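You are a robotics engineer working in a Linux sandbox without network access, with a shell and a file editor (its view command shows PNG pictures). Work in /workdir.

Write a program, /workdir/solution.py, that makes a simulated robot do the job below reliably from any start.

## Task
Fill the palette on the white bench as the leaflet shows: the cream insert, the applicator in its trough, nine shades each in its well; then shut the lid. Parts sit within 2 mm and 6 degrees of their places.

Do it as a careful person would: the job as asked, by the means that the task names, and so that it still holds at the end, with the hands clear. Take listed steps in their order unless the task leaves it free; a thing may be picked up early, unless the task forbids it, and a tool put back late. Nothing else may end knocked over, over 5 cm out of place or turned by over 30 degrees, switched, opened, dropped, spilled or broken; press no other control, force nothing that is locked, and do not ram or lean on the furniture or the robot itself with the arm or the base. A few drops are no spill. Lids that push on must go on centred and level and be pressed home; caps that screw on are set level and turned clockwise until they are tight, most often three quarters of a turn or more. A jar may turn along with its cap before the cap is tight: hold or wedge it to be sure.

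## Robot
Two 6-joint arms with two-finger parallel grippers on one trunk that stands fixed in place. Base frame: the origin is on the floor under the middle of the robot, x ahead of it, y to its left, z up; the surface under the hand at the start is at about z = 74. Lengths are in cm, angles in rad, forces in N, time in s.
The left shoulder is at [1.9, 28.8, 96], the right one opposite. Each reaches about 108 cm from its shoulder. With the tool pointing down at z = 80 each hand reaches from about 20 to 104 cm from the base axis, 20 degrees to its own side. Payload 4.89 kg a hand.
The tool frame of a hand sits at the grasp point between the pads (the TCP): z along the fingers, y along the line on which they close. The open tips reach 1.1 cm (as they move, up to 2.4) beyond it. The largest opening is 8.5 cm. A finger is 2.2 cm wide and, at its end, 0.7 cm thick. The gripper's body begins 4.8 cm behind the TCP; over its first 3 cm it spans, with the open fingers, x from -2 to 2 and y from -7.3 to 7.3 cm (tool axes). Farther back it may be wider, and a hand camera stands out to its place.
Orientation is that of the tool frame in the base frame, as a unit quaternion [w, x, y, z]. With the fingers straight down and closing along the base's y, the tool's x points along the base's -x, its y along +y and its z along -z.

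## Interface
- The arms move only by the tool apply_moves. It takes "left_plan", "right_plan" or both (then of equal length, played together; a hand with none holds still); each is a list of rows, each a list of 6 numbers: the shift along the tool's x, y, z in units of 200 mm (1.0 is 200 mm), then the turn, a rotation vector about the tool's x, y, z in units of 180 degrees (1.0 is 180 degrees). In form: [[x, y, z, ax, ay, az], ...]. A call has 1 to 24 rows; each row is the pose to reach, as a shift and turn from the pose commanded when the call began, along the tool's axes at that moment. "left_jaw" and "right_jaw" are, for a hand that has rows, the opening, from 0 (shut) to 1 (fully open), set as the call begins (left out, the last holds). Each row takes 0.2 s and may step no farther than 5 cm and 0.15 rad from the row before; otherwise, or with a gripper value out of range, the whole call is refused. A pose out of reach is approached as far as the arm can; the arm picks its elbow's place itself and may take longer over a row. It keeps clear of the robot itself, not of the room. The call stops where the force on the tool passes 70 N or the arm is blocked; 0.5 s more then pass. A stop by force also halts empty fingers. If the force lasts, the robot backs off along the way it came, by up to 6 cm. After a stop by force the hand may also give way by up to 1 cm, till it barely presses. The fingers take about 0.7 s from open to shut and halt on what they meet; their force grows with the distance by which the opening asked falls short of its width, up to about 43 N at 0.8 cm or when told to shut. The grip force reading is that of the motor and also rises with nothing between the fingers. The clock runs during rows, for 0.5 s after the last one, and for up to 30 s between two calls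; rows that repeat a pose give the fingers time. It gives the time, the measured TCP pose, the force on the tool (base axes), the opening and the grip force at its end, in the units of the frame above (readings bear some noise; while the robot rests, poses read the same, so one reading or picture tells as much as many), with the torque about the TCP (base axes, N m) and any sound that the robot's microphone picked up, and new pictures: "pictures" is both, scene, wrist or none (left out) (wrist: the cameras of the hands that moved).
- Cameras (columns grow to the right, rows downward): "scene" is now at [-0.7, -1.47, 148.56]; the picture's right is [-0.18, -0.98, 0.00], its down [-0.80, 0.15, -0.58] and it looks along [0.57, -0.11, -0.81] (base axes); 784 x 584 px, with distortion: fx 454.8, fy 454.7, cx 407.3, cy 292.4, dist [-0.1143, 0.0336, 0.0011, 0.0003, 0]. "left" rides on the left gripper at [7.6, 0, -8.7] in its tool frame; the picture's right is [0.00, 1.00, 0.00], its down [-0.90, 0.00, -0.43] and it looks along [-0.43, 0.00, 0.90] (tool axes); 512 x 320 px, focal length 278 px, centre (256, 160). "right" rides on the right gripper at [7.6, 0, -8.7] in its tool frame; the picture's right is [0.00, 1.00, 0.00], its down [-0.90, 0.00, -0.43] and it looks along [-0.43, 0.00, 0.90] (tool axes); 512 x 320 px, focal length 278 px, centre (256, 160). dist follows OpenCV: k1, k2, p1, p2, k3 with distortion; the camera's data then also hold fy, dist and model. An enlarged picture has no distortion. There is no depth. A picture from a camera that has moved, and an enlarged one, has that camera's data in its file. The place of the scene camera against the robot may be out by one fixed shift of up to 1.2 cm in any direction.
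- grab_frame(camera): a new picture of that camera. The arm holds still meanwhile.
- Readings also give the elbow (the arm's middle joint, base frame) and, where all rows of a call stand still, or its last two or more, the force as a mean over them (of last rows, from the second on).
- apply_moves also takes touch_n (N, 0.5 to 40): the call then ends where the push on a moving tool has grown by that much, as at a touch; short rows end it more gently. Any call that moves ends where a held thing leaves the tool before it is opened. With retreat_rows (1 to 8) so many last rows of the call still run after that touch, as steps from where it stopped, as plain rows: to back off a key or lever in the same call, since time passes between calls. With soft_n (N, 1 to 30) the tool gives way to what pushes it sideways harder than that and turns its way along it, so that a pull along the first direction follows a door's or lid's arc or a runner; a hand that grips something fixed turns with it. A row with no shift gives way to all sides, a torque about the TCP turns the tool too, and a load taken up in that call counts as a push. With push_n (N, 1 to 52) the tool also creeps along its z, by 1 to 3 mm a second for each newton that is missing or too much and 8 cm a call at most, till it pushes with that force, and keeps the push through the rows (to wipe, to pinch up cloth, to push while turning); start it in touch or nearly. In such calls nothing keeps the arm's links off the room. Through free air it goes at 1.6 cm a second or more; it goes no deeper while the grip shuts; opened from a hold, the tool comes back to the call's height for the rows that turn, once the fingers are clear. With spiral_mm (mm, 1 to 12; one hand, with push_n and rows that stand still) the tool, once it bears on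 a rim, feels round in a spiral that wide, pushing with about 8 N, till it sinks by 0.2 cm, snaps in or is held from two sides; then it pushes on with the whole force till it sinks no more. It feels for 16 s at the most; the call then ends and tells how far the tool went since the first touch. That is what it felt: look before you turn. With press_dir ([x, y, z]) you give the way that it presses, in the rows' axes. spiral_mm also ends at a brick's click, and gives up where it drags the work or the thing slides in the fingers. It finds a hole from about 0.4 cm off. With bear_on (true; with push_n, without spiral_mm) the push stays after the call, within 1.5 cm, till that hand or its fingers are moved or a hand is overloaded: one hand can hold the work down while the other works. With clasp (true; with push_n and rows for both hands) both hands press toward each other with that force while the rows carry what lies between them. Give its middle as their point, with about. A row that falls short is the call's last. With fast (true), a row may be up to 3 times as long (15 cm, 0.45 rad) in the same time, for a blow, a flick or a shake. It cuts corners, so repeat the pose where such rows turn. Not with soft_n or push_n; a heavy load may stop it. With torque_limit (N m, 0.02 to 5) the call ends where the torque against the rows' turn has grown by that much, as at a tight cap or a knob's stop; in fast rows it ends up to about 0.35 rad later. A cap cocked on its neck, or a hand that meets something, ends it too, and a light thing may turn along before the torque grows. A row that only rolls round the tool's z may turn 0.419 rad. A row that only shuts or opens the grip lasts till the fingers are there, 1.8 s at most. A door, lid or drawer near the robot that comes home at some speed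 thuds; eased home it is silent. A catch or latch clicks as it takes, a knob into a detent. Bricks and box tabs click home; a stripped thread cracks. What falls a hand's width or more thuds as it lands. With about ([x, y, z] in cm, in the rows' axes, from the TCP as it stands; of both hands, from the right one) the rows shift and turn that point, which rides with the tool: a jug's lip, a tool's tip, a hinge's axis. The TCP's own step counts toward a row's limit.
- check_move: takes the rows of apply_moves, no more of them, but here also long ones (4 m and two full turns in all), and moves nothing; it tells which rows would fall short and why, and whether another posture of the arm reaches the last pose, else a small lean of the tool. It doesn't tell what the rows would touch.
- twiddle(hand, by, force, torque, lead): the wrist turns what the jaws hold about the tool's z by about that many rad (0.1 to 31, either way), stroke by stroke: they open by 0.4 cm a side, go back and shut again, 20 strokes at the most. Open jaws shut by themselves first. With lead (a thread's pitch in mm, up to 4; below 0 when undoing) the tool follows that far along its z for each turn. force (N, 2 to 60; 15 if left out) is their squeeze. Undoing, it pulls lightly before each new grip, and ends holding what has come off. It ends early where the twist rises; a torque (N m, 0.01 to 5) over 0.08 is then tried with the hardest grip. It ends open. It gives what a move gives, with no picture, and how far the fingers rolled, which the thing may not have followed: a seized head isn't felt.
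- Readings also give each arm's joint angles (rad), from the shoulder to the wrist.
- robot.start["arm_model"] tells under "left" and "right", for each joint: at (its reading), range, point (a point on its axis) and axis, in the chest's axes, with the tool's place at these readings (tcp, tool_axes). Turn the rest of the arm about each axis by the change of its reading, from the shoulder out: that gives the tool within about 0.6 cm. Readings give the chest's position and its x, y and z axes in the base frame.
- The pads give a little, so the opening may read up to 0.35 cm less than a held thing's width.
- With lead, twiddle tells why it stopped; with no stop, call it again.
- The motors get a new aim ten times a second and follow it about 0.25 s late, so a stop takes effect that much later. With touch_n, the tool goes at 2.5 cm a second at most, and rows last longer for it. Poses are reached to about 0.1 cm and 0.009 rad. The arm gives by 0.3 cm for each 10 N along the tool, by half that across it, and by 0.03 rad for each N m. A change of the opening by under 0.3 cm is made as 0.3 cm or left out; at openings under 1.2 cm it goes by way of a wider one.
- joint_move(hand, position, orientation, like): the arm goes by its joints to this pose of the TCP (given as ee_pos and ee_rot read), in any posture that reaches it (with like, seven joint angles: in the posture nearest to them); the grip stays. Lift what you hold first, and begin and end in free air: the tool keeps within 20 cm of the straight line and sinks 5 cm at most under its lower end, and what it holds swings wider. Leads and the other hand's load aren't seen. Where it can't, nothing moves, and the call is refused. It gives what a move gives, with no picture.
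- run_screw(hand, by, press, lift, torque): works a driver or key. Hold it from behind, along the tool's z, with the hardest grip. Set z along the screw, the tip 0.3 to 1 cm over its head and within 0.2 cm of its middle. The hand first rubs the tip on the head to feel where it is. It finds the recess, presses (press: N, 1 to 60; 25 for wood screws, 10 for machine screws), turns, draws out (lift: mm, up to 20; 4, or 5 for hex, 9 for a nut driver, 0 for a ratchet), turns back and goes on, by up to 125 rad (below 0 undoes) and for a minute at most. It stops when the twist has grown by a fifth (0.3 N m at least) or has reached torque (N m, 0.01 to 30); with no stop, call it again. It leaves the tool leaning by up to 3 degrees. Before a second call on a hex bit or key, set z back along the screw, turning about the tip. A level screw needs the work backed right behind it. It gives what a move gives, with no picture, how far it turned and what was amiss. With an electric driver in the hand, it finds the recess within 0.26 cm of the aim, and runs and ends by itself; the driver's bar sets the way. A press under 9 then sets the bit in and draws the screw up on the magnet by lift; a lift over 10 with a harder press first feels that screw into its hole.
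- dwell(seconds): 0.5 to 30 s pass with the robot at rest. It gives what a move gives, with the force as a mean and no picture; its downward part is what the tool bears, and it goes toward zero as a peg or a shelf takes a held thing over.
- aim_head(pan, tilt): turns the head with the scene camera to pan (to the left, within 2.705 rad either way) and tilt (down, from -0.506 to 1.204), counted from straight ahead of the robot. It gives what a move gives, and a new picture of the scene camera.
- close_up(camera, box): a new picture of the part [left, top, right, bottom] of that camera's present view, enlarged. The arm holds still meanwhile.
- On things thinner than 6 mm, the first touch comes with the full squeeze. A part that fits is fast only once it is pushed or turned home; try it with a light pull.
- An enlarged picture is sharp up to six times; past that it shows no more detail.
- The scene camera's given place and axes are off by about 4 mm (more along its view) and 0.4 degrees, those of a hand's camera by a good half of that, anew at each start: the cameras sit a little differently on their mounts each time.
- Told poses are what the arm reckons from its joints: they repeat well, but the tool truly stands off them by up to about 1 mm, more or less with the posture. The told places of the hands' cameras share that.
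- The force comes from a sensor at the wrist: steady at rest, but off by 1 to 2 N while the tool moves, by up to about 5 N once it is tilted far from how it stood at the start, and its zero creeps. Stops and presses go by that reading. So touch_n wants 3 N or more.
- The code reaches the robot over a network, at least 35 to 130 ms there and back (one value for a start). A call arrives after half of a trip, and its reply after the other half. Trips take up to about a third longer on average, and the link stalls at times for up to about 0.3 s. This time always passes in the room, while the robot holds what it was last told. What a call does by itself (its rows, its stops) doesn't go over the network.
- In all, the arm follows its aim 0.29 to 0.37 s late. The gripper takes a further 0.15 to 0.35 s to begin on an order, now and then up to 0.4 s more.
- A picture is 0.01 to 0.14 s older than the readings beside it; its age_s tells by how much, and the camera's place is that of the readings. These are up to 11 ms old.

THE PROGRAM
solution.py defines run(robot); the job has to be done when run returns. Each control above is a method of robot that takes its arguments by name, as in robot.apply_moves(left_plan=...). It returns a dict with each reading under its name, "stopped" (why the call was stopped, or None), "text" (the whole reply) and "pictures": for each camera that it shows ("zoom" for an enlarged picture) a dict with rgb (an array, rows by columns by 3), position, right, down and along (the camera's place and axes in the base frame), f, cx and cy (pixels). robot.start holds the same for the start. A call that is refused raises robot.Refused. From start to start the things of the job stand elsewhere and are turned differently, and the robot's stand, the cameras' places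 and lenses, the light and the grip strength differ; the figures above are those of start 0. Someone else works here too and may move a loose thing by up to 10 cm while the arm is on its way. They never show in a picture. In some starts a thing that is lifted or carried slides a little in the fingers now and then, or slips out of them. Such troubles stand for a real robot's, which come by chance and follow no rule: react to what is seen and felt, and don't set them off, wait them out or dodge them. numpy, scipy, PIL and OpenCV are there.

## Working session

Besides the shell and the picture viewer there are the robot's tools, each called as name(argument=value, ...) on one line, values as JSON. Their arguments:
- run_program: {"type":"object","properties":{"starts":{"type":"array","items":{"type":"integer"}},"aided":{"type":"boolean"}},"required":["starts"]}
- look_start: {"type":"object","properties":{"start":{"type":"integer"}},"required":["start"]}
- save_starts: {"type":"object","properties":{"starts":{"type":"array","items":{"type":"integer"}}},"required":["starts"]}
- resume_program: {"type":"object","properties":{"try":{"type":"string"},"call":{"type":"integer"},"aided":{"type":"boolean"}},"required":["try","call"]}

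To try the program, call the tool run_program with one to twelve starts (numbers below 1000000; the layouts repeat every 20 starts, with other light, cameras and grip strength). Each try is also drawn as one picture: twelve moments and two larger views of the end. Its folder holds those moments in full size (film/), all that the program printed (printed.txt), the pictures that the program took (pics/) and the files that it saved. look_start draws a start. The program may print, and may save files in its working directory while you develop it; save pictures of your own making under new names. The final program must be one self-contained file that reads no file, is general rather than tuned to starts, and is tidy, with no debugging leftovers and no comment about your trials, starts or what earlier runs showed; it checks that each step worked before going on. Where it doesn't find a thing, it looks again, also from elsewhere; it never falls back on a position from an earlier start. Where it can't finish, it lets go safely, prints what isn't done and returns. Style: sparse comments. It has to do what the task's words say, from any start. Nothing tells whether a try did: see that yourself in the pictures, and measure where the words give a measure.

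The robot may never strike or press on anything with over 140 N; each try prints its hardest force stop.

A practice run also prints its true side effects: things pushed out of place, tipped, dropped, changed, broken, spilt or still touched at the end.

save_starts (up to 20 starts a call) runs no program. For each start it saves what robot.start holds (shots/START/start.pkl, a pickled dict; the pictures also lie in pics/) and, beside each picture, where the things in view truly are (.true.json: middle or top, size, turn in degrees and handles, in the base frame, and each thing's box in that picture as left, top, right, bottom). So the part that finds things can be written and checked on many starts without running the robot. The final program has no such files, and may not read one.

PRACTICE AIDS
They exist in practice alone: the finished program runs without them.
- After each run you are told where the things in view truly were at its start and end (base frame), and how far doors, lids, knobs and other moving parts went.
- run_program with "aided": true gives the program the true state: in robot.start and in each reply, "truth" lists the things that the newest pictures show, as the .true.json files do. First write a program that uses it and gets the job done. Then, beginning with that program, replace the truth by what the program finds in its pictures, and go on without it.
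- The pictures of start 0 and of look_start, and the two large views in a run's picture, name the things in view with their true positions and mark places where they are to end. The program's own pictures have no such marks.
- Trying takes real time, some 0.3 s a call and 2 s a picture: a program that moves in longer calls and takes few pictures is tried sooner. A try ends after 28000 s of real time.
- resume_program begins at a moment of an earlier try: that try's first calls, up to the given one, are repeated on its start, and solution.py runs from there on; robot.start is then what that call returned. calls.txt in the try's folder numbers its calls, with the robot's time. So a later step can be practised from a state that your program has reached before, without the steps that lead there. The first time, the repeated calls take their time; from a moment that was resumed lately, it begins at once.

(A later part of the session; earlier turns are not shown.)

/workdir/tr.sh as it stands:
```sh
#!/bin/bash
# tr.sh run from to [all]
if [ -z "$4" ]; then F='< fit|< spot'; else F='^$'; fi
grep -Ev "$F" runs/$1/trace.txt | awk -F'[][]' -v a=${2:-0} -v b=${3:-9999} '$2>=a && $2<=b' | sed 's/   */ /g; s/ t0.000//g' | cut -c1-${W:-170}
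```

run_program(starts=[160,161,162,163,164,165,166,167,168,169,170,171], aided=true)

```text
start 160: the program ran to its end; ended at 846 s after 486 calls; force stops 0; side effects: none; picture: runs/066_start160/film.png
truly, at the start (base frame, cm): papaya palette middle [48.0, -8.3, 74.6], turned -127.0 degrees; nine well insert middle [59.9, -35.1, 75.4], turned -90.0 degrees; square ivory matte pan middle [42.1, 27.3, 75.5], turned -85.0 degrees; round peach metallic pan middle [50.5, -35.1, 75.5], turned -90.0 degrees; square lemon shimmer pan middle [44.5, -28.3, 75.5], turned -90.0 degrees; square pink metallic pan middle [49.2, 14.3, 75.5], turned -85.0 degrees; round coral red matte pan middle [42.7, 20.6, 75.5], turned -85.0 degrees; square marigold satin pan middle [44.4, -41.9, 75.5], turned -90.0 degrees; square lilac matte pan middle [48.1, 27.8, 75.5], turned -85.0 degrees; round berry glitter pan middle [50.5, -28.3, 75.5], turned -90.0 degrees; round cocoa satin pan middle [43.2, 13.8, 75.5], turned -85.0 degrees; sponge applicator middle [58.3, 21.8, 75.6], turned -175.0 degrees; square lagoon matte pan middle [50.4, -41.9, 75.5], turned -90.0 degrees; round cobalt metallic pan middle [44.5, -35.1, 75.5], turned -90.0 degrees; square fern shimmer pan middle [48.6, 21.0, 75.5], turned -85.0 degrees; left eyeshadow tray middle [52.2, 21.3, 74.8], turned -85.0 degrees
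truly, at the end (base frame, cm): papaya palette middle [47.9, -8.3, 74.6], turned -127.0 degrees; nine well insert middle [48.8, -8.9, 74.9], turned 144.0 degrees; square ivory matte pan middle [53.5, -8.2, 74.9], turned -37.0 degrees; round peach metallic pan middle [51.5, -11.1, 74.9], turned -127.0 degrees; square lemon shimmer pan middle [49.6, -13.8, 74.9], turned -126.0 degrees; square pink metallic pan middle [50.7, -6.2, 74.9], turned -126.0 degrees; round coral red matte pan middle [48.8, -8.9, 74.9], turned -124.0 degrees; square marigold satin pan middle [46.8, -11.6, 74.9], turned -126.0 degrees; square lilac matte pan middle [48.0, -4.2, 74.9], turned -127.0 degrees; round berry glitter pan middle [46.0, -6.9, 74.9], turned -126.0 degrees; round cocoa satin pan middle [44.1, -9.6, 74.9], turned -125.0 degrees; sponge applicator middle [43.3, -4.9, 74.7], turned -36.0 degrees; square lagoon matte pan middle [50.4, -41.9, 75.5], turned -90.0 degrees; right eyeshadow tray middle [54.1, -35.1, 74.6], turned -90.0 degrees; round cobalt metallic pan middle [44.5, -35.1, 75.5], turned -90.0 degrees
truly, parts that move: papaya palette lid turns from 0 (shut) to 140 (open) degrees: 140 at the start, -0 to 140 on the way, -0 at the end

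start 161: the program ran to its end; ended at 1112 s after 618 calls; force stops 0; side effects: none; picture: runs/066_start161/film.png
truly, at the start (base frame, cm): papaya palette middle [42.5, -9.0, 74.6], turned -174.0 degrees; nine well insert middle [56.2, -34.3, 75.4], turned -86.0 degrees; square ivory matte pan middle [44.3, 30.7, 75.5], turned -95.0 degrees; round peach metallic pan middle [46.8, -35.0, 75.5], turned -86.0 degrees; square lemon shimmer pan middle [40.4, -28.6, 75.5], turned -86.0 degrees; square pink metallic pan middle [49.2, 16.7, 75.5], turned -95.0 degrees; round coral red matte pan middle [43.8, 24.0, 75.5], turned -95.0 degrees; square marigold satin pan middle [41.3, -42.1, 75.5], turned -86.0 degrees; square lilac matte pan middle [50.3, 30.3, 75.5], turned -95.0 degrees; round cocoa satin pan middle [43.2, 17.2, 75.5], turned -95.0 degrees; sponge applicator middle [59.4, 22.7, 75.6], turned 175.0 degrees; left eyeshadow tray middle [53.3, 23.2, 74.8], turned -95.0 degrees; square fern shimmer pan middle [49.7, 23.5, 75.5], turned -95.0 degrees; square lagoon matte pan middle [47.3, -41.7, 75.5], turned -86.0 degrees; right eyeshadow tray middle [50.4, -34.7, 74.6], turned -86.0 degrees; round cobalt metallic pan middle [40.8, -35.4, 75.5], turned -86.0 degrees
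truly, at the end (base frame, cm): papaya palette middle [53.0, -7.5, 74.6], turned 168.0 degrees; nine well insert middle [52.8, -8.5, 74.9], turned 168.0 degrees; square ivory matte pan middle [55.4, -12.5, 74.9], turned -102.0 degrees; round peach metallic pan middle [52.2, -11.8, 74.9], turned -156.0 degrees; square lemon shimmer pan middle [48.8, -11.2, 74.9], turned -102.0 degrees; square pink metallic pan middle [56.1, -9.1, 74.9], turned -102.0 degrees; round coral red matte pan middle [52.8, -8.6, 74.9], turned -106.0 degrees; square marigold satin pan middle [49.5, -7.8, 74.9], turned -102.0 degrees; square lilac matte pan middle [56.8, -5.9, 74.9], turned -102.0 degrees; round berry glitter pan middle [53.4, -5.1, 74.9], turned -174.0 degrees; round cocoa satin pan middle [50.1, -4.5, 74.9], turned -104.0 degrees; sponge applicator middle [54.2, -1.9, 74.7], turned 78.0 degrees; square lagoon matte pan middle [47.3, -41.7, 75.5], turned -86.0 degrees; right eyeshadow tray middle [50.4, -34.7, 74.6], turned -86.0 degrees; round cobalt metallic pan middle [40.8, -35.4, 75.5], turned -86.0 degrees; square fern shimmer pan middle [49.8, 23.5, 75.5], turned -95.0 degrees
truly, parts that move: papaya palette lid turns from 0 (shut) to 140 (open) degrees: 140 at the start, -0 to 140 on the way, -0 at the end

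start 162: the program ran to its end; ended at 841 s after 511 calls; force stops 0; side effects: none; picture: runs/066_start162/film.png
truly, at the start (base frame, cm): papaya palette middle [70.0, -5.7, 74.6], turned -154.0 degrees; nine well insert middle [73.2, -32.1, 75.4], turned -83.0 degrees; square ivory matte pan middle [56.4, 29.0, 75.5], turned -83.0 degrees; round peach metallic pan middle [63.8, -33.3, 75.5], turned -83.0 degrees; square lemon shimmer pan middle [57.0, -27.3, 75.5], turned -83.0 degrees; square pink metallic pan middle [64.1, 16.2, 75.5], turned -83.0 degrees; round coral red matte pan middle [57.3, 22.2, 75.5], turned -83.0 degrees; square marigold satin pan middle [58.7, -40.8, 75.5], turned -83.0 degrees; square lilac matte pan middle [62.4, 29.7, 75.5], turned -83.0 degrees; round berry glitter pan middle [63.0, -26.5, 75.5], turned -83.0 degrees; round cocoa satin pan middle [58.1, 15.5, 75.5], turned -83.0 degrees; sponge applicator middle [72.8, 24.1, 75.6], turned -173.0 degrees; round cobalt metallic pan middle [57.9, -34.0, 75.5], turned -83.0 degrees; square lagoon matte pan middle [64.7, -40.0, 75.5], turned -83.0 degrees; square fern shimmer pan middle [63.2, 23.0, 75.5], turned -83.0 degrees; right eyeshadow tray middle [67.4, -32.8, 74.6], turned -83.0 degrees
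truly, at the end (base frame, cm): papaya palette middle [70.0, -5.7, 74.6], turned -154.0 degrees; nine well insert middle [70.5, -6.6, 74.9], turned -154.0 degrees; square ivory matte pan middle [74.9, -8.1, 74.9], turned -154.0 degrees; round peach metallic pan middle [71.9, -9.6, 74.9], turned -57.0 degrees; square lemon shimmer pan middle [69.0, -11.1, 74.9], turned -64.0 degrees; square pink metallic pan middle [73.5, -5.1, 74.9], turned -64.0 degrees; round coral red matte pan middle [70.5, -6.6, 74.9], turned -57.0 degrees; square marigold satin pan middle [67.3, -8.0, 74.9], turned -64.0 degrees; square lilac matte pan middle [72.0, -2.0, 74.9], turned -65.0 degrees; round berry glitter pan middle [68.9, -3.5, 74.9], turned -57.0 degrees; round cocoa satin pan middle [65.9, -5.0, 74.9], turned -57.0 degrees; sponge applicator middle [67.4, -0.6, 74.7], turned -64.0 degrees; square lagoon matte pan middle [64.7, -40.0, 75.5], turned -83.0 degrees; round cobalt metallic pan middle [57.9, -34.0, 75.5], turned -83.0 degrees; right eyeshadow tray middle [67.4, -32.8, 74.6], turned -83.0 degrees
truly, parts that move: papaya palette lid turns from 0 (shut) to 140 (open) degrees: 140 at the start, -0 to 140 on the way, -0 at the end

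start 163: the program ran to its end; ended at 1096 s after 613 calls; force stops 0; side effects: none; picture: runs/066_start163/film.png
truly, at the start (base frame, cm): papaya palette middle [50.3, -0.7, 74.6], turned -12.0 degrees; nine well insert middle [59.7, -25.4, 75.4], turned -91.0 degrees; square ivory matte pan middle [46.8, 33.6, 75.5], turned -81.0 degrees; round peach metallic pan middle [50.3, -25.3, 75.5], turned -91.0 degrees; square lemon shimmer pan middle [44.4, -18.4, 75.5], turned -91.0 degrees; square pink metallic pan middle [54.7, 21.1, 75.5], turned -81.0 degrees; round coral red matte pan middle [47.8, 26.9, 75.5], turned -81.0 degrees; square marigold satin pan middle [44.3, -32.0, 75.5], turned -91.0 degrees; square lilac matte pan middle [52.7, 34.5, 75.5], turned -81.0 degrees; round berry glitter pan middle [50.4, -18.5, 75.5], turned -91.0 degrees; round cocoa satin pan middle [48.8, 20.2, 75.5], turned -81.0 degrees; sponge applicator middle [63.3, 29.2, 75.6], turned -171.0 degrees; papaya palette lid middle [52.9, 12.0, 79.7], turned to 140.0 degrees (shut 0.0, open 140.0); square fern shimmer pan middle [53.7, 27.8, 75.5], turned -81.0 degrees; left eyeshadow tray middle [57.3, 28.3, 74.8], turned -81.0 degrees; square lagoon matte pan middle [50.3, -32.1, 75.5], turned -91.0 degrees
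truly, at the end (base frame, cm): papaya palette middle [49.9, -2.2, 74.6], turned -11.0 degrees; nine well insert middle [50.2, -1.2, 74.9], turned 169.0 degrees; square ivory matte pan middle [47.6, 2.8, 74.9], turned -12.0 degrees; round peach metallic pan middle [50.9, 2.1, 74.9], turned -102.0 degrees; square lemon shimmer pan middle [54.3, 1.4, 74.9], turned -101.0 degrees; square pink metallic pan middle [46.8, -0.5, 74.9], turned -11.0 degrees; round coral red matte pan middle [50.2, -1.3, 74.9], turned -92.0 degrees; square marigold satin pan middle [53.5, -1.8, 74.9], turned -101.0 degrees; square lilac matte pan middle [46.2, -3.9, 74.9], turned -102.0 degrees; round berry glitter pan middle [49.5, -4.6, 74.9], turned -101.0 degrees; round cocoa satin pan middle [52.9, -5.2, 74.9], turned -16.0 degrees; sponge applicator middle [48.7, -7.8, 74.7], turned -100.0 degrees; square lagoon matte pan middle [50.3, -32.1, 75.5], turned -91.0 degrees; square fern shimmer pan middle [53.8, 27.8, 75.5], turned -81.0 degrees; left eyeshadow tray middle [57.4, 28.3, 74.8], turned -81.0 degrees; right eyeshadow tray middle [53.9, -25.3, 74.6], turned -91.0 degrees
truly, parts that move: papaya palette lid turns from 0 (shut) to 140 (open) degrees: 140 at the start, -0 to 140 on the way, -0 at the end

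start 164: the program ran to its end; ended at 826 s after 483 calls; force stops 0; side effects: none; picture: runs/066_start164/film.png
truly, at the start (base frame, cm): papaya palette middle [47.7, -8.8, 74.6], turned -90.0 degrees; nine well insert middle [62.4, -33.0, 75.4], turned -81.0 degrees; square ivory matte pan middle [43.3, 24.1, 75.5], turned -79.0 degrees; round peach metallic pan middle [53.1, -34.5, 75.5], turned -81.0 degrees; square lemon shimmer pan middle [46.1, -28.8, 75.5], turned -81.0 degrees; square pink metallic pan middle [51.8, 11.9, 75.5], turned -79.0 degrees; round coral red matte pan middle [44.6, 17.5, 75.5], turned -79.0 degrees; square marigold satin pan middle [48.3, -42.2, 75.5], turned -81.0 degrees; square lilac matte pan middle [49.2, 25.3, 75.5], turned -79.0 degrees; round berry glitter pan middle [52.0, -27.8, 75.5], turned -81.0 degrees; round cocoa satin pan middle [45.9, 10.8, 75.5], turned -79.0 degrees; sponge applicator middle [60.0, 20.5, 75.6], turned -169.0 degrees; square fern shimmer pan middle [50.5, 18.6, 75.5], turned -79.0 degrees; left eyeshadow tray middle [54.0, 19.3, 74.8], turned -79.0 degrees; papaya palette lid middle [60.6, -8.9, 79.7], turned to 140.0 degrees (shut 0.0, open 140.0); square lagoon matte pan middle [54.2, -41.2, 75.5], turned -81.0 degrees
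truly, at the end (base frame, cm): papaya palette middle [47.6, -8.8, 74.6], turned -90.0 degrees; nine well insert middle [48.7, -8.7, 74.9], turned -1.0 degrees; square ivory matte pan middle [52.1, -5.3, 74.9], turned -1.0 degrees; round peach metallic pan middle [52.1, -8.8, 74.9], turned -81.0 degrees; square lemon shimmer pan middle [52.0, -12.2, 74.9], turned -90.0 degrees; square pink metallic pan middle [48.8, -5.3, 74.9], turned -90.0 degrees; round coral red matte pan middle [48.7, -8.7, 74.9], turned -75.0 degrees; square marigold satin pan middle [48.7, -12.1, 74.9], turned -91.0 degrees; square lilac matte pan middle [45.3, -5.3, 74.9], turned -90.0 degrees; round berry glitter pan middle [45.3, -8.7, 74.9], turned -81.0 degrees; round cocoa satin pan middle [45.3, -12.0, 74.9], turned -77.0 degrees; sponge applicator middle [42.0, -8.8, 74.7], turned 0.0 degrees; square lagoon matte pan middle [54.2, -41.2, 75.5], turned -81.0 degrees; round cobalt metallic pan middle [47.2, -35.5, 75.5], turned -81.0 degrees; right eyeshadow tray middle [56.7, -33.9, 74.6], turned -81.0 degrees
truly, parts that move: papaya palette lid turns from 0 (shut) to 140 (open) degrees: 140 at the start, -0 to 140 on the way, -0 at the end

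start 165: the program ran to its end; ended at 1137 s after 633 calls; force stops 0; side effects: none; picture: runs/066_start165/film.png
truly, at the start (base frame, cm): papaya palette middle [65.7, -12.9, 74.6], turned 71.0 degrees; nine well insert middle [66.3, -40.0, 75.4], turned -99.0 degrees; square ivory matte pan middle [50.5, 22.4, 75.5], turned -95.0 degrees; round peach metallic pan middle [57.0, -38.6, 75.5], turned -99.0 degrees; square lemon shimmer pan middle [52.1, -31.0, 75.5], turned -99.0 degrees; square pink metallic pan middle [55.3, 8.3, 75.5], turned -95.0 degrees; round coral red matte pan middle [49.9, 15.6, 75.5], turned -95.0 degrees; square marigold satin pan middle [50.1, -44.4, 75.5], turned -99.0 degrees; square lilac matte pan middle [56.4, 21.9, 75.5], turned -95.0 degrees; round berry glitter pan middle [58.0, -31.9, 75.5], turned -99.0 degrees; round cocoa satin pan middle [49.4, 8.8, 75.5], turned -95.0 degrees; sponge applicator middle [65.5, 14.3, 75.6], turned 175.0 degrees; papaya palette lid middle [53.4, -8.8, 79.7], turned to 140.0 degrees (shut 0.0, open 140.0); round cobalt metallic pan middle [51.1, -37.7, 75.5], turned -99.0 degrees; square lagoon matte pan middle [56.0, -45.3, 75.5], turned -99.0 degrees; square fern shimmer pan middle [55.9, 15.1, 75.5], turned -95.0 degrees
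truly, at the end (base frame, cm): papaya palette middle [65.8, -12.9, 74.6], turned 77.0 degrees; nine well insert middle [64.8, -12.7, 74.9], turned 167.0 degrees; square ivory matte pan middle [60.8, -15.2, 74.9], turned -102.0 degrees; round peach metallic pan middle [61.5, -11.9, 74.9], turned -113.0 degrees; square lemon shimmer pan middle [62.2, -8.5, 74.9], turned -103.0 degrees; square pink metallic pan middle [64.0, -16.0, 74.9], turned -102.0 degrees; round coral red matte pan middle [64.7, -12.7, 74.9], turned -102.0 degrees; square marigold satin pan middle [65.6, -9.4, 74.9], turned -103.0 degrees; square lilac matte pan middle [67.3, -16.7, 74.9], turned -103.0 degrees; round berry glitter pan middle [68.0, -13.5, 74.9], turned -104.0 degrees; round cocoa satin pan middle [68.8, -10.0, 74.9], turned -107.0 degrees; sponge applicator middle [71.5, -14.3, 74.7], turned 165.0 degrees; square lagoon matte pan middle [56.0, -45.3, 75.5], turned -99.0 degrees; round cobalt metallic pan middle [51.1, -37.7, 75.5], turned -99.0 degrees; right eyeshadow tray middle [60.6, -39.1, 74.6], turned -99.0 degrees
truly, parts that move: papaya palette lid turns from 0 (shut) to 140 (open) degrees: 140 at the start, -0 to 140 on the way, -0 at the end

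start 166: the program ran to its end; ended at 984 s after 567 calls; force stops 0; side effects: none; picture: runs/066_start166/film.png
truly, at the start (base frame, cm): papaya palette middle [50.5, -3.1, 74.6], turned -86.0 degrees; nine well insert middle [54.8, -32.5, 75.4], turned -85.0 degrees; square ivory matte pan middle [39.5, 29.2, 75.5], turned -89.0 degrees; round peach metallic pan middle [45.4, -33.3, 75.5], turned -85.0 degrees; square lemon shimmer pan middle [38.8, -27.1, 75.5], turned -85.0 degrees; square pink metallic pan middle [45.7, 15.7, 75.5], turned -89.0 degrees; round coral red matte pan middle [39.6, 22.4, 75.5], turned -89.0 degrees; square marigold satin pan middle [40.0, -40.6, 75.5], turned -85.0 degrees; square lilac matte pan middle [45.5, 29.3, 75.5], turned -89.0 degrees; round berry glitter pan middle [44.8, -26.6, 75.5], turned -85.0 degrees; round cocoa satin pan middle [39.7, 15.6, 75.5], turned -89.0 degrees; sponge applicator middle [55.3, 22.6, 75.6], turned -179.0 degrees; papaya palette lid middle [63.4, -2.2, 79.7], turned to 140.0 degrees (shut 0.0, open 140.0); square lagoon matte pan middle [46.0, -40.1, 75.5], turned -85.0 degrees; round cobalt metallic pan middle [39.4, -33.9, 75.5], turned -85.0 degrees; right eyeshadow tray middle [49.0, -33.0, 74.6], turned -85.0 degrees
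truly, at the end (base frame, cm): papaya palette middle [50.4, -3.2, 74.6], turned -86.0 degrees; nine well insert middle [51.5, -3.0, 74.9], turned 4.0 degrees; square ivory matte pan middle [54.5, 0.5, 74.9], turned -86.0 degrees; round peach metallic pan middle [54.9, -2.7, 74.9], turned -85.0 degrees; square lemon shimmer pan middle [55.2, -6.2, 74.9], turned -86.0 degrees; square pink metallic pan middle [51.2, 0.4, 74.9], turned -86.0 degrees; round coral red matte pan middle [51.5, -3.0, 74.9], turned -86.0 degrees; square marigold satin pan middle [51.8, -6.3, 74.9], turned -86.0 degrees; square lilac matte pan middle [47.8, 0.1, 74.9], turned -86.0 degrees; round berry glitter pan middle [48.1, -3.3, 74.9], turned -84.0 degrees; round cocoa satin pan middle [48.3, -6.6, 74.9], turned -86.0 degrees; sponge applicator middle [44.7, -3.5, 74.7], turned -176.0 degrees; square lagoon matte pan middle [46.0, -40.1, 75.5], turned -85.0 degrees; right eyeshadow tray middle [49.0, -33.0, 74.6], turned -85.0 degrees; round cobalt metallic pan middle [39.4, -33.9, 75.5], turned -85.0 degrees
truly, parts that move: papaya palette lid turns from 0 (shut) to 140 (open) degrees: 140 at the start, -0 to 140 on the way, -0 at the end

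start 167: the program ran to its end; ended at 810 s after 460 calls; force stops 0; side effects: none; picture: runs/066_start167/film.png
truly, at the start (base frame, cm): papaya palette middle [58.0, -12.7, 74.6], turned 60.0 degrees; nine well insert middle [62.5, -41.8, 75.4], turned -102.0 degrees; square ivory matte pan middle [48.1, 26.9, 75.5], turned -104.0 degrees; round peach metallic pan middle [53.3, -39.8, 75.5], turned -102.0 degrees; square lemon shimmer pan middle [48.9, -31.9, 75.5], turned -102.0 degrees; square pink metallic pan middle [50.6, 12.2, 75.5], turned -104.0 degrees; round coral red matte pan middle [46.4, 20.3, 75.5], turned -104.0 degrees; square marigold satin pan middle [46.0, -45.2, 75.5], turned -102.0 degrees; square lilac matte pan middle [53.9, 25.4, 75.5], turned -104.0 degrees; round berry glitter pan middle [54.7, -33.2, 75.5], turned -102.0 degrees; round cocoa satin pan middle [44.8, 13.7, 75.5], turned -104.0 degrees; sponge applicator middle [61.7, 16.5, 75.6], turned 166.0 degrees; square lagoon matte pan middle [51.8, -46.4, 75.5], turned -102.0 degrees; papaya palette lid middle [46.8, -6.2, 79.7], turned to 140.0 degrees (shut 0.0, open 140.0); right eyeshadow tray middle [56.8, -40.6, 74.6], turned -102.0 degrees; round cobalt metallic pan middle [47.4, -38.5, 75.5], turned -102.0 degrees
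truly, at the end (base frame, cm): papaya palette middle [58.0, -12.7, 74.6], turned 60.0 degrees; nine well insert middle [57.1, -12.2, 74.9], turned 150.0 degrees; square ivory matte pan middle [52.4, -13.4, 74.9], turned 150.0 degrees; round peach metallic pan middle [54.1, -10.5, 74.9], turned -139.0 degrees; square lemon shimmer pan middle [55.9, -7.5, 74.9], turned -120.0 degrees; square pink metallic pan middle [55.4, -15.0, 74.9], turned -120.0 degrees; round coral red matte pan middle [57.1, -12.1, 74.9], turned -137.0 degrees; square marigold satin pan middle [58.9, -9.2, 74.9], turned -120.0 degrees; square lilac matte pan middle [58.3, -16.8, 74.9], turned -120.0 degrees; round berry glitter pan middle [60.0, -14.0, 74.9], turned -134.0 degrees; round cocoa satin pan middle [61.8, -11.0, 74.9], turned -138.0 degrees; sponge applicator middle [62.9, -15.7, 74.7], turned 150.0 degrees; square lagoon matte pan middle [51.8, -46.4, 75.5], turned -102.0 degrees; round cobalt metallic pan middle [47.4, -38.5, 75.5], turned -102.0 degrees; right eyeshadow tray middle [56.8, -40.6, 74.6], turned -102.0 degrees
truly, parts that move: papaya palette lid turns from 0 (shut) to 140 (open) degrees: 140 at the start, -0 to 140 on the way, -0 at the end

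start 168: the program ran to its end; ended at 887 s after 529 calls; force stops 0; side effects: none; picture: runs/066_start168/film.png
truly, at the start (base frame, cm): papaya palette middle [67.5, 3.2, 74.6], turned -116.0 degrees; nine well insert middle [73.6, -25.1, 75.4], turned -90.0 degrees; square ivory matte pan middle [55.1, 38.5, 75.5], turned -96.0 degrees; round peach metallic pan middle [64.2, -25.1, 75.5], turned -90.0 degrees; square lemon shimmer pan middle [58.2, -18.4, 75.5], turned -90.0 degrees; square pink metallic pan middle [59.7, 24.3, 75.5], turned -96.0 degrees; round coral red matte pan middle [54.4, 31.7, 75.5], turned -96.0 degrees; square marigold satin pan middle [58.2, -32.0, 75.5], turned -90.0 degrees; square lilac matte pan middle [61.1, 37.8, 75.5], turned -96.0 degrees; round berry glitter pan middle [64.2, -18.3, 75.5], turned -90.0 degrees; round cocoa satin pan middle [53.7, 24.9, 75.5], turned -96.0 degrees; sponge applicator middle [70.0, 30.1, 75.6], turned 174.0 degrees; square fern shimmer pan middle [60.4, 31.1, 75.5], turned -96.0 degrees; left eyeshadow tray middle [64.0, 30.7, 74.8], turned -96.0 degrees; round cobalt metallic pan middle [58.2, -25.2, 75.5], turned -90.0 degrees; square lagoon matte pan middle [64.2, -31.9, 75.5], turned -90.0 degrees
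truly, at the end (base frame, cm): papaya palette middle [67.5, 3.2, 74.6], turned -117.0 degrees; nine well insert middle [68.4, 2.7, 74.9], turned -27.0 degrees; square ivory matte pan middle [73.0, 4.1, 74.9], turned 153.0 degrees; round peach metallic pan middle [71.4, 1.2, 74.9], turned -117.0 degrees; square lemon shimmer pan middle [69.9, -1.8, 74.9], turned -117.0 degrees; square pink metallic pan middle [70.0, 5.8, 74.9], turned -117.0 degrees; round coral red matte pan middle [68.4, 2.8, 74.9], turned -119.0 degrees; square marigold satin pan middle [66.9, -0.3, 74.9], turned -117.0 degrees; square lilac matte pan middle [66.9, 7.3, 74.9], turned -116.0 degrees; round berry glitter pan middle [65.3, 4.4, 74.9], turned -117.0 degrees; round cocoa satin pan middle [63.9, 1.2, 74.9], turned -120.0 degrees; sponge applicator middle [62.3, 5.8, 74.7], turned 154.0 degrees; square fern shimmer pan middle [60.4, 31.1, 75.5], turned -96.0 degrees; square lagoon matte pan middle [64.2, -31.9, 75.5], turned -90.0 degrees; left eyeshadow tray middle [64.0, 30.7, 74.8], turned -96.0 degrees; round cobalt metallic pan middle [58.2, -25.2, 75.5], turned -90.0 degrees
truly, parts that move: papaya palette lid turns from 0 (shut) to 140 (open) degrees: 140 at the start, -0 to 140 on the way, -0 at the end

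start 169: the program ran to its end; ended at 1481 s after 752 calls; force stops 0; side effects: none; picture: runs/066_start169/film.png
truly, at the start (base frame, cm): papaya palette middle [52.7, -10.2, 74.6], turned -13.0 degrees; nine well insert middle [62.1, -35.3, 75.4], turned -92.0 degrees; square ivory matte pan middle [45.5, 22.1, 75.5], turned -88.0 degrees; round peach metallic pan middle [52.7, -35.1, 75.5], turned -92.0 degrees; square lemon shimmer pan middle [46.9, -28.1, 75.5], turned -92.0 degrees; square pink metallic pan middle [52.0, 8.7, 75.5], turned -88.0 degrees; round coral red matte pan middle [45.7, 15.3, 75.5], turned -88.0 degrees; square marigold satin pan middle [46.5, -41.7, 75.5], turned -92.0 degrees; square lilac matte pan middle [51.5, 22.3, 75.5], turned -88.0 degrees; round berry glitter pan middle [52.9, -28.3, 75.5], turned -92.0 degrees; round cocoa satin pan middle [46.0, 8.5, 75.5], turned -88.0 degrees; sponge applicator middle [61.4, 15.9, 75.6], turned -178.0 degrees; papaya palette lid middle [55.5, 2.5, 79.7], turned to 140.0 degrees (shut 0.0, open 140.0); square fern shimmer pan middle [51.7, 15.5, 75.5], turned -88.0 degrees; square lagoon matte pan middle [52.5, -41.9, 75.5], turned -92.0 degrees; left eyeshadow tray middle [55.3, 15.7, 74.8], turned -88.0 degrees
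truly, at the end (base frame, cm): papaya palette middle [54.7, -14.5, 74.6], turned -3.0 degrees; nine well insert middle [54.7, -13.4, 74.9], turned 177.0 degrees; square ivory matte pan middle [51.5, -9.8, 74.9], turned -93.0 degrees; round peach metallic pan middle [54.9, -10.0, 74.9], turned -94.0 degrees; square lemon shimmer pan middle [58.3, -10.3, 74.9], turned -93.0 degrees; square pink metallic pan middle [51.4, -13.3, 74.9], turned -3.0 degrees; round coral red matte pan middle [54.7, -13.4, 74.9], turned -93.0 degrees; square marigold satin pan middle [58.1, -13.6, 74.9], turned -92.0 degrees; square lilac matte pan middle [51.1, -16.6, 74.9], turned -4.0 degrees; round berry glitter pan middle [54.6, -16.7, 74.9], turned -93.0 degrees; round cocoa satin pan middle [57.9, -17.0, 74.9], turned -93.0 degrees; sponge applicator middle [54.4, -20.2, 74.7], turned -93.0 degrees; square lagoon matte pan middle [53.3, -48.0, 75.5], turned -91.0 degrees; round cobalt metallic pan middle [47.4, -41.1, 75.5], turned -91.0 degrees; right eyeshadow tray middle [56.9, -41.4, 74.6], turned -90.0 degrees
truly, parts that move: papaya palette lid turns from 0 (shut) to 140 (open) degrees: 140 at the start, -0 to 140 on the way, -0 at the end

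start 170: the program ran to its end; ended at 821 s after 474 calls; force stops 0; side effects: none; picture: runs/066_start170/film.png
truly, at the start (base frame, cm): papaya palette middle [59.5, 4.8, 74.6], turned 111.0 degrees; nine well insert middle [62.9, -27.6, 75.4], turned -89.0 degrees; square ivory matte pan middle [46.6, 41.1, 75.5], turned -95.0 degrees; round peach metallic pan middle [53.5, -27.8, 75.5], turned -89.0 degrees; square lemon shimmer pan middle [47.4, -21.1, 75.5], turned -89.0 degrees; square pink metallic pan middle [51.3, 27.0, 75.5], turned -95.0 degrees; round coral red matte pan middle [46.0, 34.3, 75.5], turned -95.0 degrees; square marigold satin pan middle [47.6, -34.7, 75.5], turned -89.0 degrees; square lilac matte pan middle [52.6, 40.5, 75.5], turned -95.0 degrees; round berry glitter pan middle [53.4, -21.0, 75.5], turned -89.0 degrees; round cocoa satin pan middle [45.3, 27.5, 75.5], turned -95.0 degrees; sponge applicator middle [61.6, 32.8, 75.6], turned 175.0 degrees; left eyeshadow tray middle [55.5, 33.4, 74.8], turned -95.0 degrees; square fern shimmer pan middle [51.9, 33.7, 75.5], turned -95.0 degrees; round cobalt metallic pan middle [47.5, -27.9, 75.5], turned -89.0 degrees; square lagoon matte pan middle [53.6, -34.6, 75.5], turned -89.0 degrees
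truly, at the end (base frame, cm): papaya palette middle [59.6, 4.8, 74.6], turned 112.0 degrees; nine well insert middle [58.6, 4.5, 74.9], turned 22.0 degrees; square ivory matte pan middle [56.8, 0.0, 74.9], turned -69.0 degrees; round peach metallic pan middle [55.5, 3.2, 74.9], turned -69.0 degrees; square lemon shimmer pan middle [54.3, 6.4, 74.9], turned -68.0 degrees; square pink metallic pan middle [59.9, 1.3, 74.9], turned -69.0 degrees; round coral red matte pan middle [58.7, 4.5, 74.9], turned -69.0 degrees; square marigold satin pan middle [57.5, 7.6, 74.9], turned -69.0 degrees; square lilac matte pan middle [63.1, 2.6, 74.9], turned -68.0 degrees; round berry glitter pan middle [61.8, 5.8, 74.9], turned -67.0 degrees; round cocoa satin pan middle [60.5, 8.9, 74.9], turned -71.0 degrees; sponge applicator middle [64.9, 7.0, 74.7], turned 22.0 degrees; square lagoon matte pan middle [53.6, -34.6, 75.5], turned -89.0 degrees; square fern shimmer pan middle [51.9, 33.7, 75.5], turned -95.0 degrees; left eyeshadow tray middle [55.5, 33.4, 74.8], turned -95.0 degrees; round cobalt metallic pan middle [47.5, -27.9, 75.5], turned -89.0 degrees
truly, parts that move: papaya palette lid turns from 0 (shut) to 140 (open) degrees: 140 at the start, -0 to 140 on the way, -0 at the end

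start 171: the program ran to its end; ended at 895 s after 498 calls; force stops 0; side effects: none; picture: runs/066_start171/film.png
truly, at the start (base frame, cm): papaya palette middle [67.8, -15.3, 74.6], turned 143.0 degrees; nine well insert middle [67.4, -42.2, 75.4], turned -91.0 degrees; square ivory matte pan middle [53.5, 26.1, 75.5], turned -98.0 degrees; round peach metallic pan middle [58.0, -42.0, 75.5], turned -91.0 degrees; square lemon shimmer pan middle [52.2, -35.0, 75.5], turned -91.0 degrees; square pink metallic pan middle [57.6, 11.8, 75.5], turned -98.0 degrees; round coral red matte pan middle [52.6, 19.4, 75.5], turned -98.0 degrees; square marigold satin pan middle [51.9, -48.6, 75.5], turned -91.0 degrees; square lilac matte pan middle [59.4, 25.3, 75.5], turned -98.0 degrees; round berry glitter pan middle [58.2, -35.2, 75.5], turned -91.0 degrees; round cocoa satin pan middle [51.7, 12.6, 75.5], turned -98.0 degrees; sponge applicator middle [68.1, 17.3, 75.6], turned 172.0 degrees; square lagoon matte pan middle [57.9, -48.7, 75.5], turned -91.0 degrees; right eyeshadow tray middle [61.6, -42.0, 74.6], turned -91.0 degrees; round cobalt metallic pan middle [52.0, -41.8, 75.5], turned -91.0 degrees; square fern shimmer pan middle [58.5, 18.6, 75.5], turned -98.0 degrees
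truly, at the end (base frame, cm): papaya palette middle [67.8, -15.3, 74.6], turned 143.0 degrees; nine well insert middle [67.2, -16.1, 74.9], turned 143.0 degrees; square ivory matte pan middle [67.9, -20.8, 74.9], turned -127.0 degrees; round peach metallic pan middle [65.1, -18.9, 74.9], turned -126.0 degrees; square lemon shimmer pan middle [62.4, -16.8, 74.9], turned 143.0 degrees; square pink metallic pan middle [69.8, -18.2, 74.9], turned -127.0 degrees; round coral red matte pan middle [67.3, -16.0, 74.9], turned -128.0 degrees; square marigold satin pan middle [64.5, -14.0, 74.9], turned -127.0 degrees; square lilac matte pan middle [71.9, -15.5, 74.9], turned -127.0 degrees; round berry glitter pan middle [69.3, -13.4, 74.9], turned -175.0 degrees; round cocoa satin pan middle [66.6, -11.3, 74.9], turned -134.0 degrees; sponge applicator middle [71.3, -10.6, 74.7], turned 53.0 degrees; round cobalt metallic pan middle [52.0, -41.8, 75.5], turned -91.0 degrees; square lagoon matte pan middle [57.9, -48.7, 75.5], turned -91.0 degrees; right eyeshadow tray middle [61.6, -42.0, 74.6], turned -91.0 degrees
truly, parts that move: papaya palette lid turns from 0 (shut) to 140 (open) degrees: 140 at the start, -0 to 140 on the way, -0 at the end
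```

```bash
cd /workdir && python3 sm.py 066 | sed 's/OVER:[-+?]*//g' | cut -c1-300; echo; W=190 ./tr.sh 066_start169 0 800 all | grep -E "> slide_palette|0.50 ->|> fill|< grip" | sed 's/< fit.*0.50 ->/   pal/' | cut -c1-100 | sed -n 8,60p; echo;  W=190 ./tr.sh 066_start161 0 60 all | grep -E "> slide_palette|0.50 ->|touch_front|!!" | sed 's/< fit.*0.50 ->/   pal/' | cut -c1-140
```

```text
066_start160 l inse:g[LOST@48]+ appl:g+ ivor:g+ peac:g+ lemo:g+ pink:g+ cora:g+ mari:g+ lila:g+ berr:g+ coco:g+  LID:{heard: click@472}+
      END inse 0.06 appl 0.03 ivor 0.01 peac 0.15 lemo 0.19 pink 0.07 cora 0.06 mari 0.10 lila 0.05 berr 0.01 coco 0.12 pal [47.9, -8.3] -127.0
066_start161 ll inse:tg+ appl:g+ ivor:g+ peac:g+ lemo:DDg+  pink:g+ cora:g+ mari:g+ lila:g+ berr:SDg-P+  coco:g+  LID:{heard: click@604}+
      END inse 0.03 appl 0.02 ivor 0.06 peac 0.14 lemo 0.07 pink 0.13 cora 0.08 mari 0.05 lila 0.02 berr 0.13 coco 0.06 pal [53.0, -7.5] 168.0
066_start162 l inse:g+ appl:g+ ivor:g+ peac:g+ lemo:g+ pink:g+ cora:g+ mari:g+ lila:g+ berr:g+ coco:g+  LID:{heard: click@497}+
      END inse 0.06 appl 0.10 ivor 0.15 peac 0.11 lemo 0.14 pink 0.06 cora 0.06 mari 0.17 lila 0.10 berr 0.11 coco 0.08 pal [70.0, -5.7] -154.0
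066_start163 ll inse:g+ appl:g+ ivor:g+ peac:g+ lemo:g+ pink:SlWDg+  cora:g+ mari:g-P+  lila:g+ berr:g+ coco:g+  LID:{heard: click@599}+
      END inse 0.10 appl 0.11 ivor 0.19 peac 0.17 lemo 0.24 pink 0.04 cora 0.16 mari 0.06 lila 0.10 berr 0.10 coco 0.12 pal [49.9, -2.2] -11.0
066_start164 l inse:g+ appl:g+ ivor:g+ peac:g+ lemo:g+ pink:g+ cora:g+ mari:g+ lila:g+ berr:g+ coco:g+  LID:{heard: click@469}+
      END inse 0.12 appl 0.16 ivor 0.14 peac 0.06 lemo 0.04 pink 0.16 cora 0.12 mari 0.14 lila 0.08 berr 0.09 coco 0.20 pal [47.6, -8.8] -90.0
066_start165 l inse:g-g+  appl:g+ ivor:g+ peac:g+ lemo:g+ pink:g+ cora:g+ mari:g+ lila:g+ berr:g+ coco:g+ L-R++++++-+-++-+  LID:{heard: click@618}+
      END inse 0.04 appl 0.14 ivor 0.10 peac 0.04 lemo 0.09 pink 0.03 cora 0.09 mari 0.08 lila 0.05 berr 0.11 coco 0.13 pal [65.8, -12.9] 77.0
066_start166 l inse:g+ appl:g+ ivor:g+ peac:g+ lemo:g+ pink:g-P+  cora:g+ mari:g+ lila:g+ berr:g+ coco:g+  LID:{heard: click@553}+
      END inse 0.14 appl 0.11 ivor 0.10 peac 0.20 lemo 0.15 pink 0.14 cora 0.14 mari 0.25 lila 0.07 berr 0.08 coco 0.16 pal [50.4, -3.2] -86.0
066_start167  inse:g[LOST@35]+  appl:g+ ivor:g+ peac:g+ lemo:g+ pink:g+ cora:g+ mari:g+ lila:g+ berr:g+ coco:g+  LID:{heard: click@446}+
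      END inse 0.03 appl 0.15 ivor 0.05 peac 0.05 lemo 0.06 pink 0.12 cora 0.08 mari 0.11 lila 0.04 berr 0.13 coco 0.10 pal [58.0, -12.7] 60.0
066_start168 l inse:g+ appl:g+ ivor:g+ peac:g+ lemo:g+ pink:g+ cora:g+ mari:g+ lila:g+ berr:g+ coco:g-P-P+  LID:{heard: click@515}+
      END inse 0.04 appl 0.08 ivor 0.11 peac 0.07 lemo 0.05 pink 0.05 cora 0.08 mari 0.01 lila 0.05 berr 0.17 coco 0.05 pal [67.5, 3.2] -117.0
066_start169  inse:g+ appl:g+ ivor:g+ peac:g+ lemo:g+ pink:DDDADg+  cora:g+ mari:g+ lila:g[LOST@411]G!G!G!DDDDG!Dg+  berr:Ag+ coco:g+   LID:{heard: click@737}+
      END inse 0.08 appl 0.04 ivor 0.09 peac 0.07 lemo 0.07 pink 0.05 cora 0.08 mari 0.06 lila 0.11 berr 0.15 coco 0.08 pal [54.7, -14.5] -3.0
066_start170 l inse:g+ appl:g+ ivor:g+ peac:g+ lemo:g+ pink:g+ cora:g+ mari:g+ lila:g+ berr:g+ coco:g+  LID:{heard: click@460}+
      END inse 0.10 appl 0.06 ivor 0.06 peac 0.07 lemo 0.15 pink 0.05 cora 0.12 mari 0.15 lila 0.09 berr 0.12 coco 0.07 pal [59.6, 4.8] 112.0
066_start171 lll inse:g+ appl:g+ ivor:g+ peac:g+ lemo:g-P+  pink:g+ cora:g+ mari:g+ lila:g+ berr:g+ coco:g+  LID:{heard: click@484}+
      END inse 0.05 appl 0.11 ivor 0.12 peac 0.05 lemo 0.01 pink 0.08 cora 0.19 mari 0.10 lila 0.04 berr 0.09 coco 0.13 pal [67.8, -15.3] 143.0

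[124] < grip left ivory <45.62 22.21 75.68 y2.0> <45.62 22.11 77.53 y2.0> True -> <0.00 0.11 -1.82 y
[145] > fill peach False
[155] < grip right peach <52.69 -35.04 75.62 y-0.0> <52.69 -35.11 77.47 y-0.0> True -> <0.04 0.03 -1
[177] > fill lemon False
[186] < grip right lemon <46.88 -28.10 75.62 y-1.7> <46.88 -28.12 77.47 y-1.7> True -> <-0.03 0.03 -
[211] > fill pink False
[212] > slide_palette left [-0.727 -3.219 0. ] 0.20
[214]    pal (<52.59 -10.14 75.22 y-13.0> 0.98)
[223]    pal (<52.64 -12.51 75.24 y-17.4 t0.001> 0.98)
[223] > slide_palette left [ 1.675 -0.66 0. ] 0.28
[225]    pal (<52.67 -12.52 75.24 y-17.4 t0.001> 0.99)
[234]    pal (<53.13 -12.72 75.23 y-16.4 t0.001> 1.00)
[234] > slide_palette left [ 0.639 -1.132 0. ] 0.36
[236]    pal (<53.11 -12.71 75.24 y-16.4 t0.001> 0.99)
[245]    pal (<53.01 -13.11 75.23 y-14.9 t0.001> 0.99)
[253] > slide_palette left [-0.334 -1.256 0. ] 0.44
[255]    pal (<53.01 -13.10 75.22 y-14.9> 1.00)
[264]    pal (<52.17 -13.75 75.24 y-8.7 t0.001> 1.00)
[278] < grip left pink <52.16 8.76 75.68 y1.8> <52.03 8.75 77.53 y-88.2> True -> <-0.04 0.13 -1.87 y
[318] > fill coral False
[328] < grip left coral <45.87 15.42 75.68 y-0.0> <45.87 15.30 77.53 y-0.0> True -> <0.02 0.12 -1.88
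[362] > fill marigold False
[372] < grip right marigold <46.51 -42.23 75.62 y-2.1> <46.51 -42.24 77.47 y-2.1> True -> <-0.00 0.0
[398] > fill lilac False
[408] < grip left lilac <51.61 22.45 75.68 y1.8> <51.62 22.32 77.53 y1.8> True -> <-0.01 0.13 -1.86 
[425] < grip left lilac <43.23 -0.09 74.37 y4.3 t0.029> <42.15 -0.30 76.22 y4.3> True -> None
[438] < grip left lilac <43.23 -0.09 74.38 y4.3 t0.030> <44.34 -0.14 76.23 y4.3> True -> None
[451] < grip left lilac <43.23 -0.10 74.36 y4.3 t0.028> <43.24 -0.23 76.21 y4.3> True -> None
[459] > slide_palette left [-0.581 -3.958 -0. ] 0.20
[461]    pal (<52.15 -13.75 75.24 y-8.8> 0.98)
[470]    pal (<51.14 -17.03 75.24 y-3.7 t0.001> 0.99)
[476] > slide_palette left [ 4.756 -0.651 0. ] 0.28
[478]    pal (<51.14 -17.05 75.25 y-3.8 t0.001> 1.00)
[487]    pal (<54.33 -17.53 75.24 y-0.4> 1.00)
[493] > slide_palette left [ 1.996 -1.963 0. ] 0.36
[495]    pal (<54.32 -17.55 75.24 y-0.5> 0.99)
[504]    pal (<55.55 -19.12 75.23 y-0.4 t0.001> 0.99)
[510] > slide_palette left [-0.009 -1.3 0. ] 0.44
[512]    pal (<55.55 -19.11 75.24 y-0.5> 0.99)
[521]    pal (<55.60 -20.07 75.24 y-0.5> 1.00)
[533] < grip left lilac <43.26 -0.11 74.34 y4.5 t0.030> <43.08 0.48 76.19 y-85.5> False -> None
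[541] > slide_palette left [ 1.296 -0.104 0. ] 0.50
[543]    pal (<55.59 -20.11 75.25 y-0.6 t0.001> 1.00)
[552]    pal (<56.94 -20.17 75.24 y-0.5 t0.001> 0.99)
[566] < grip left lilac <43.25 -0.12 74.38 y4.5 t0.031> <43.20 -1.22 76.23 y-85.5> False -> <-1.12 0
[601] > fill berry False
[621] < grip right berry <53.44 -34.55 75.62 y-0.0> <53.44 -34.56 77.47 y-0.0> True -> <-0.01 0.01 -
[650] > fill cocoa False
[660] < grip left cocoa <46.12 8.61 75.68 y-0.0> <46.12 8.48 77.53 y-0.0> True -> <0.04 0.13 -1.85 y
[707] > slide_palette right [-2.636 5.981 -0. ]
[709]    pal (<56.93 -20.22 75.17 y-0.4> 1.00)
[718]    pal (<54.63 -14.45 75.17 y-3.3 t0.001> 1.00)
[733]    pal (<54.69 -14.40 75.23 y-3.5> 1.00)

[20]    pal (<42.58 -8.60 75.06 y-174.1 t0.001> 1.00)
[23] < touch_front right 0.00 -> None
[29]    pal (<50.51 -9.40 75.05 y168.6 t0.001> 1.00)
[32] < touch_front right 0.00 -> 75.25
```

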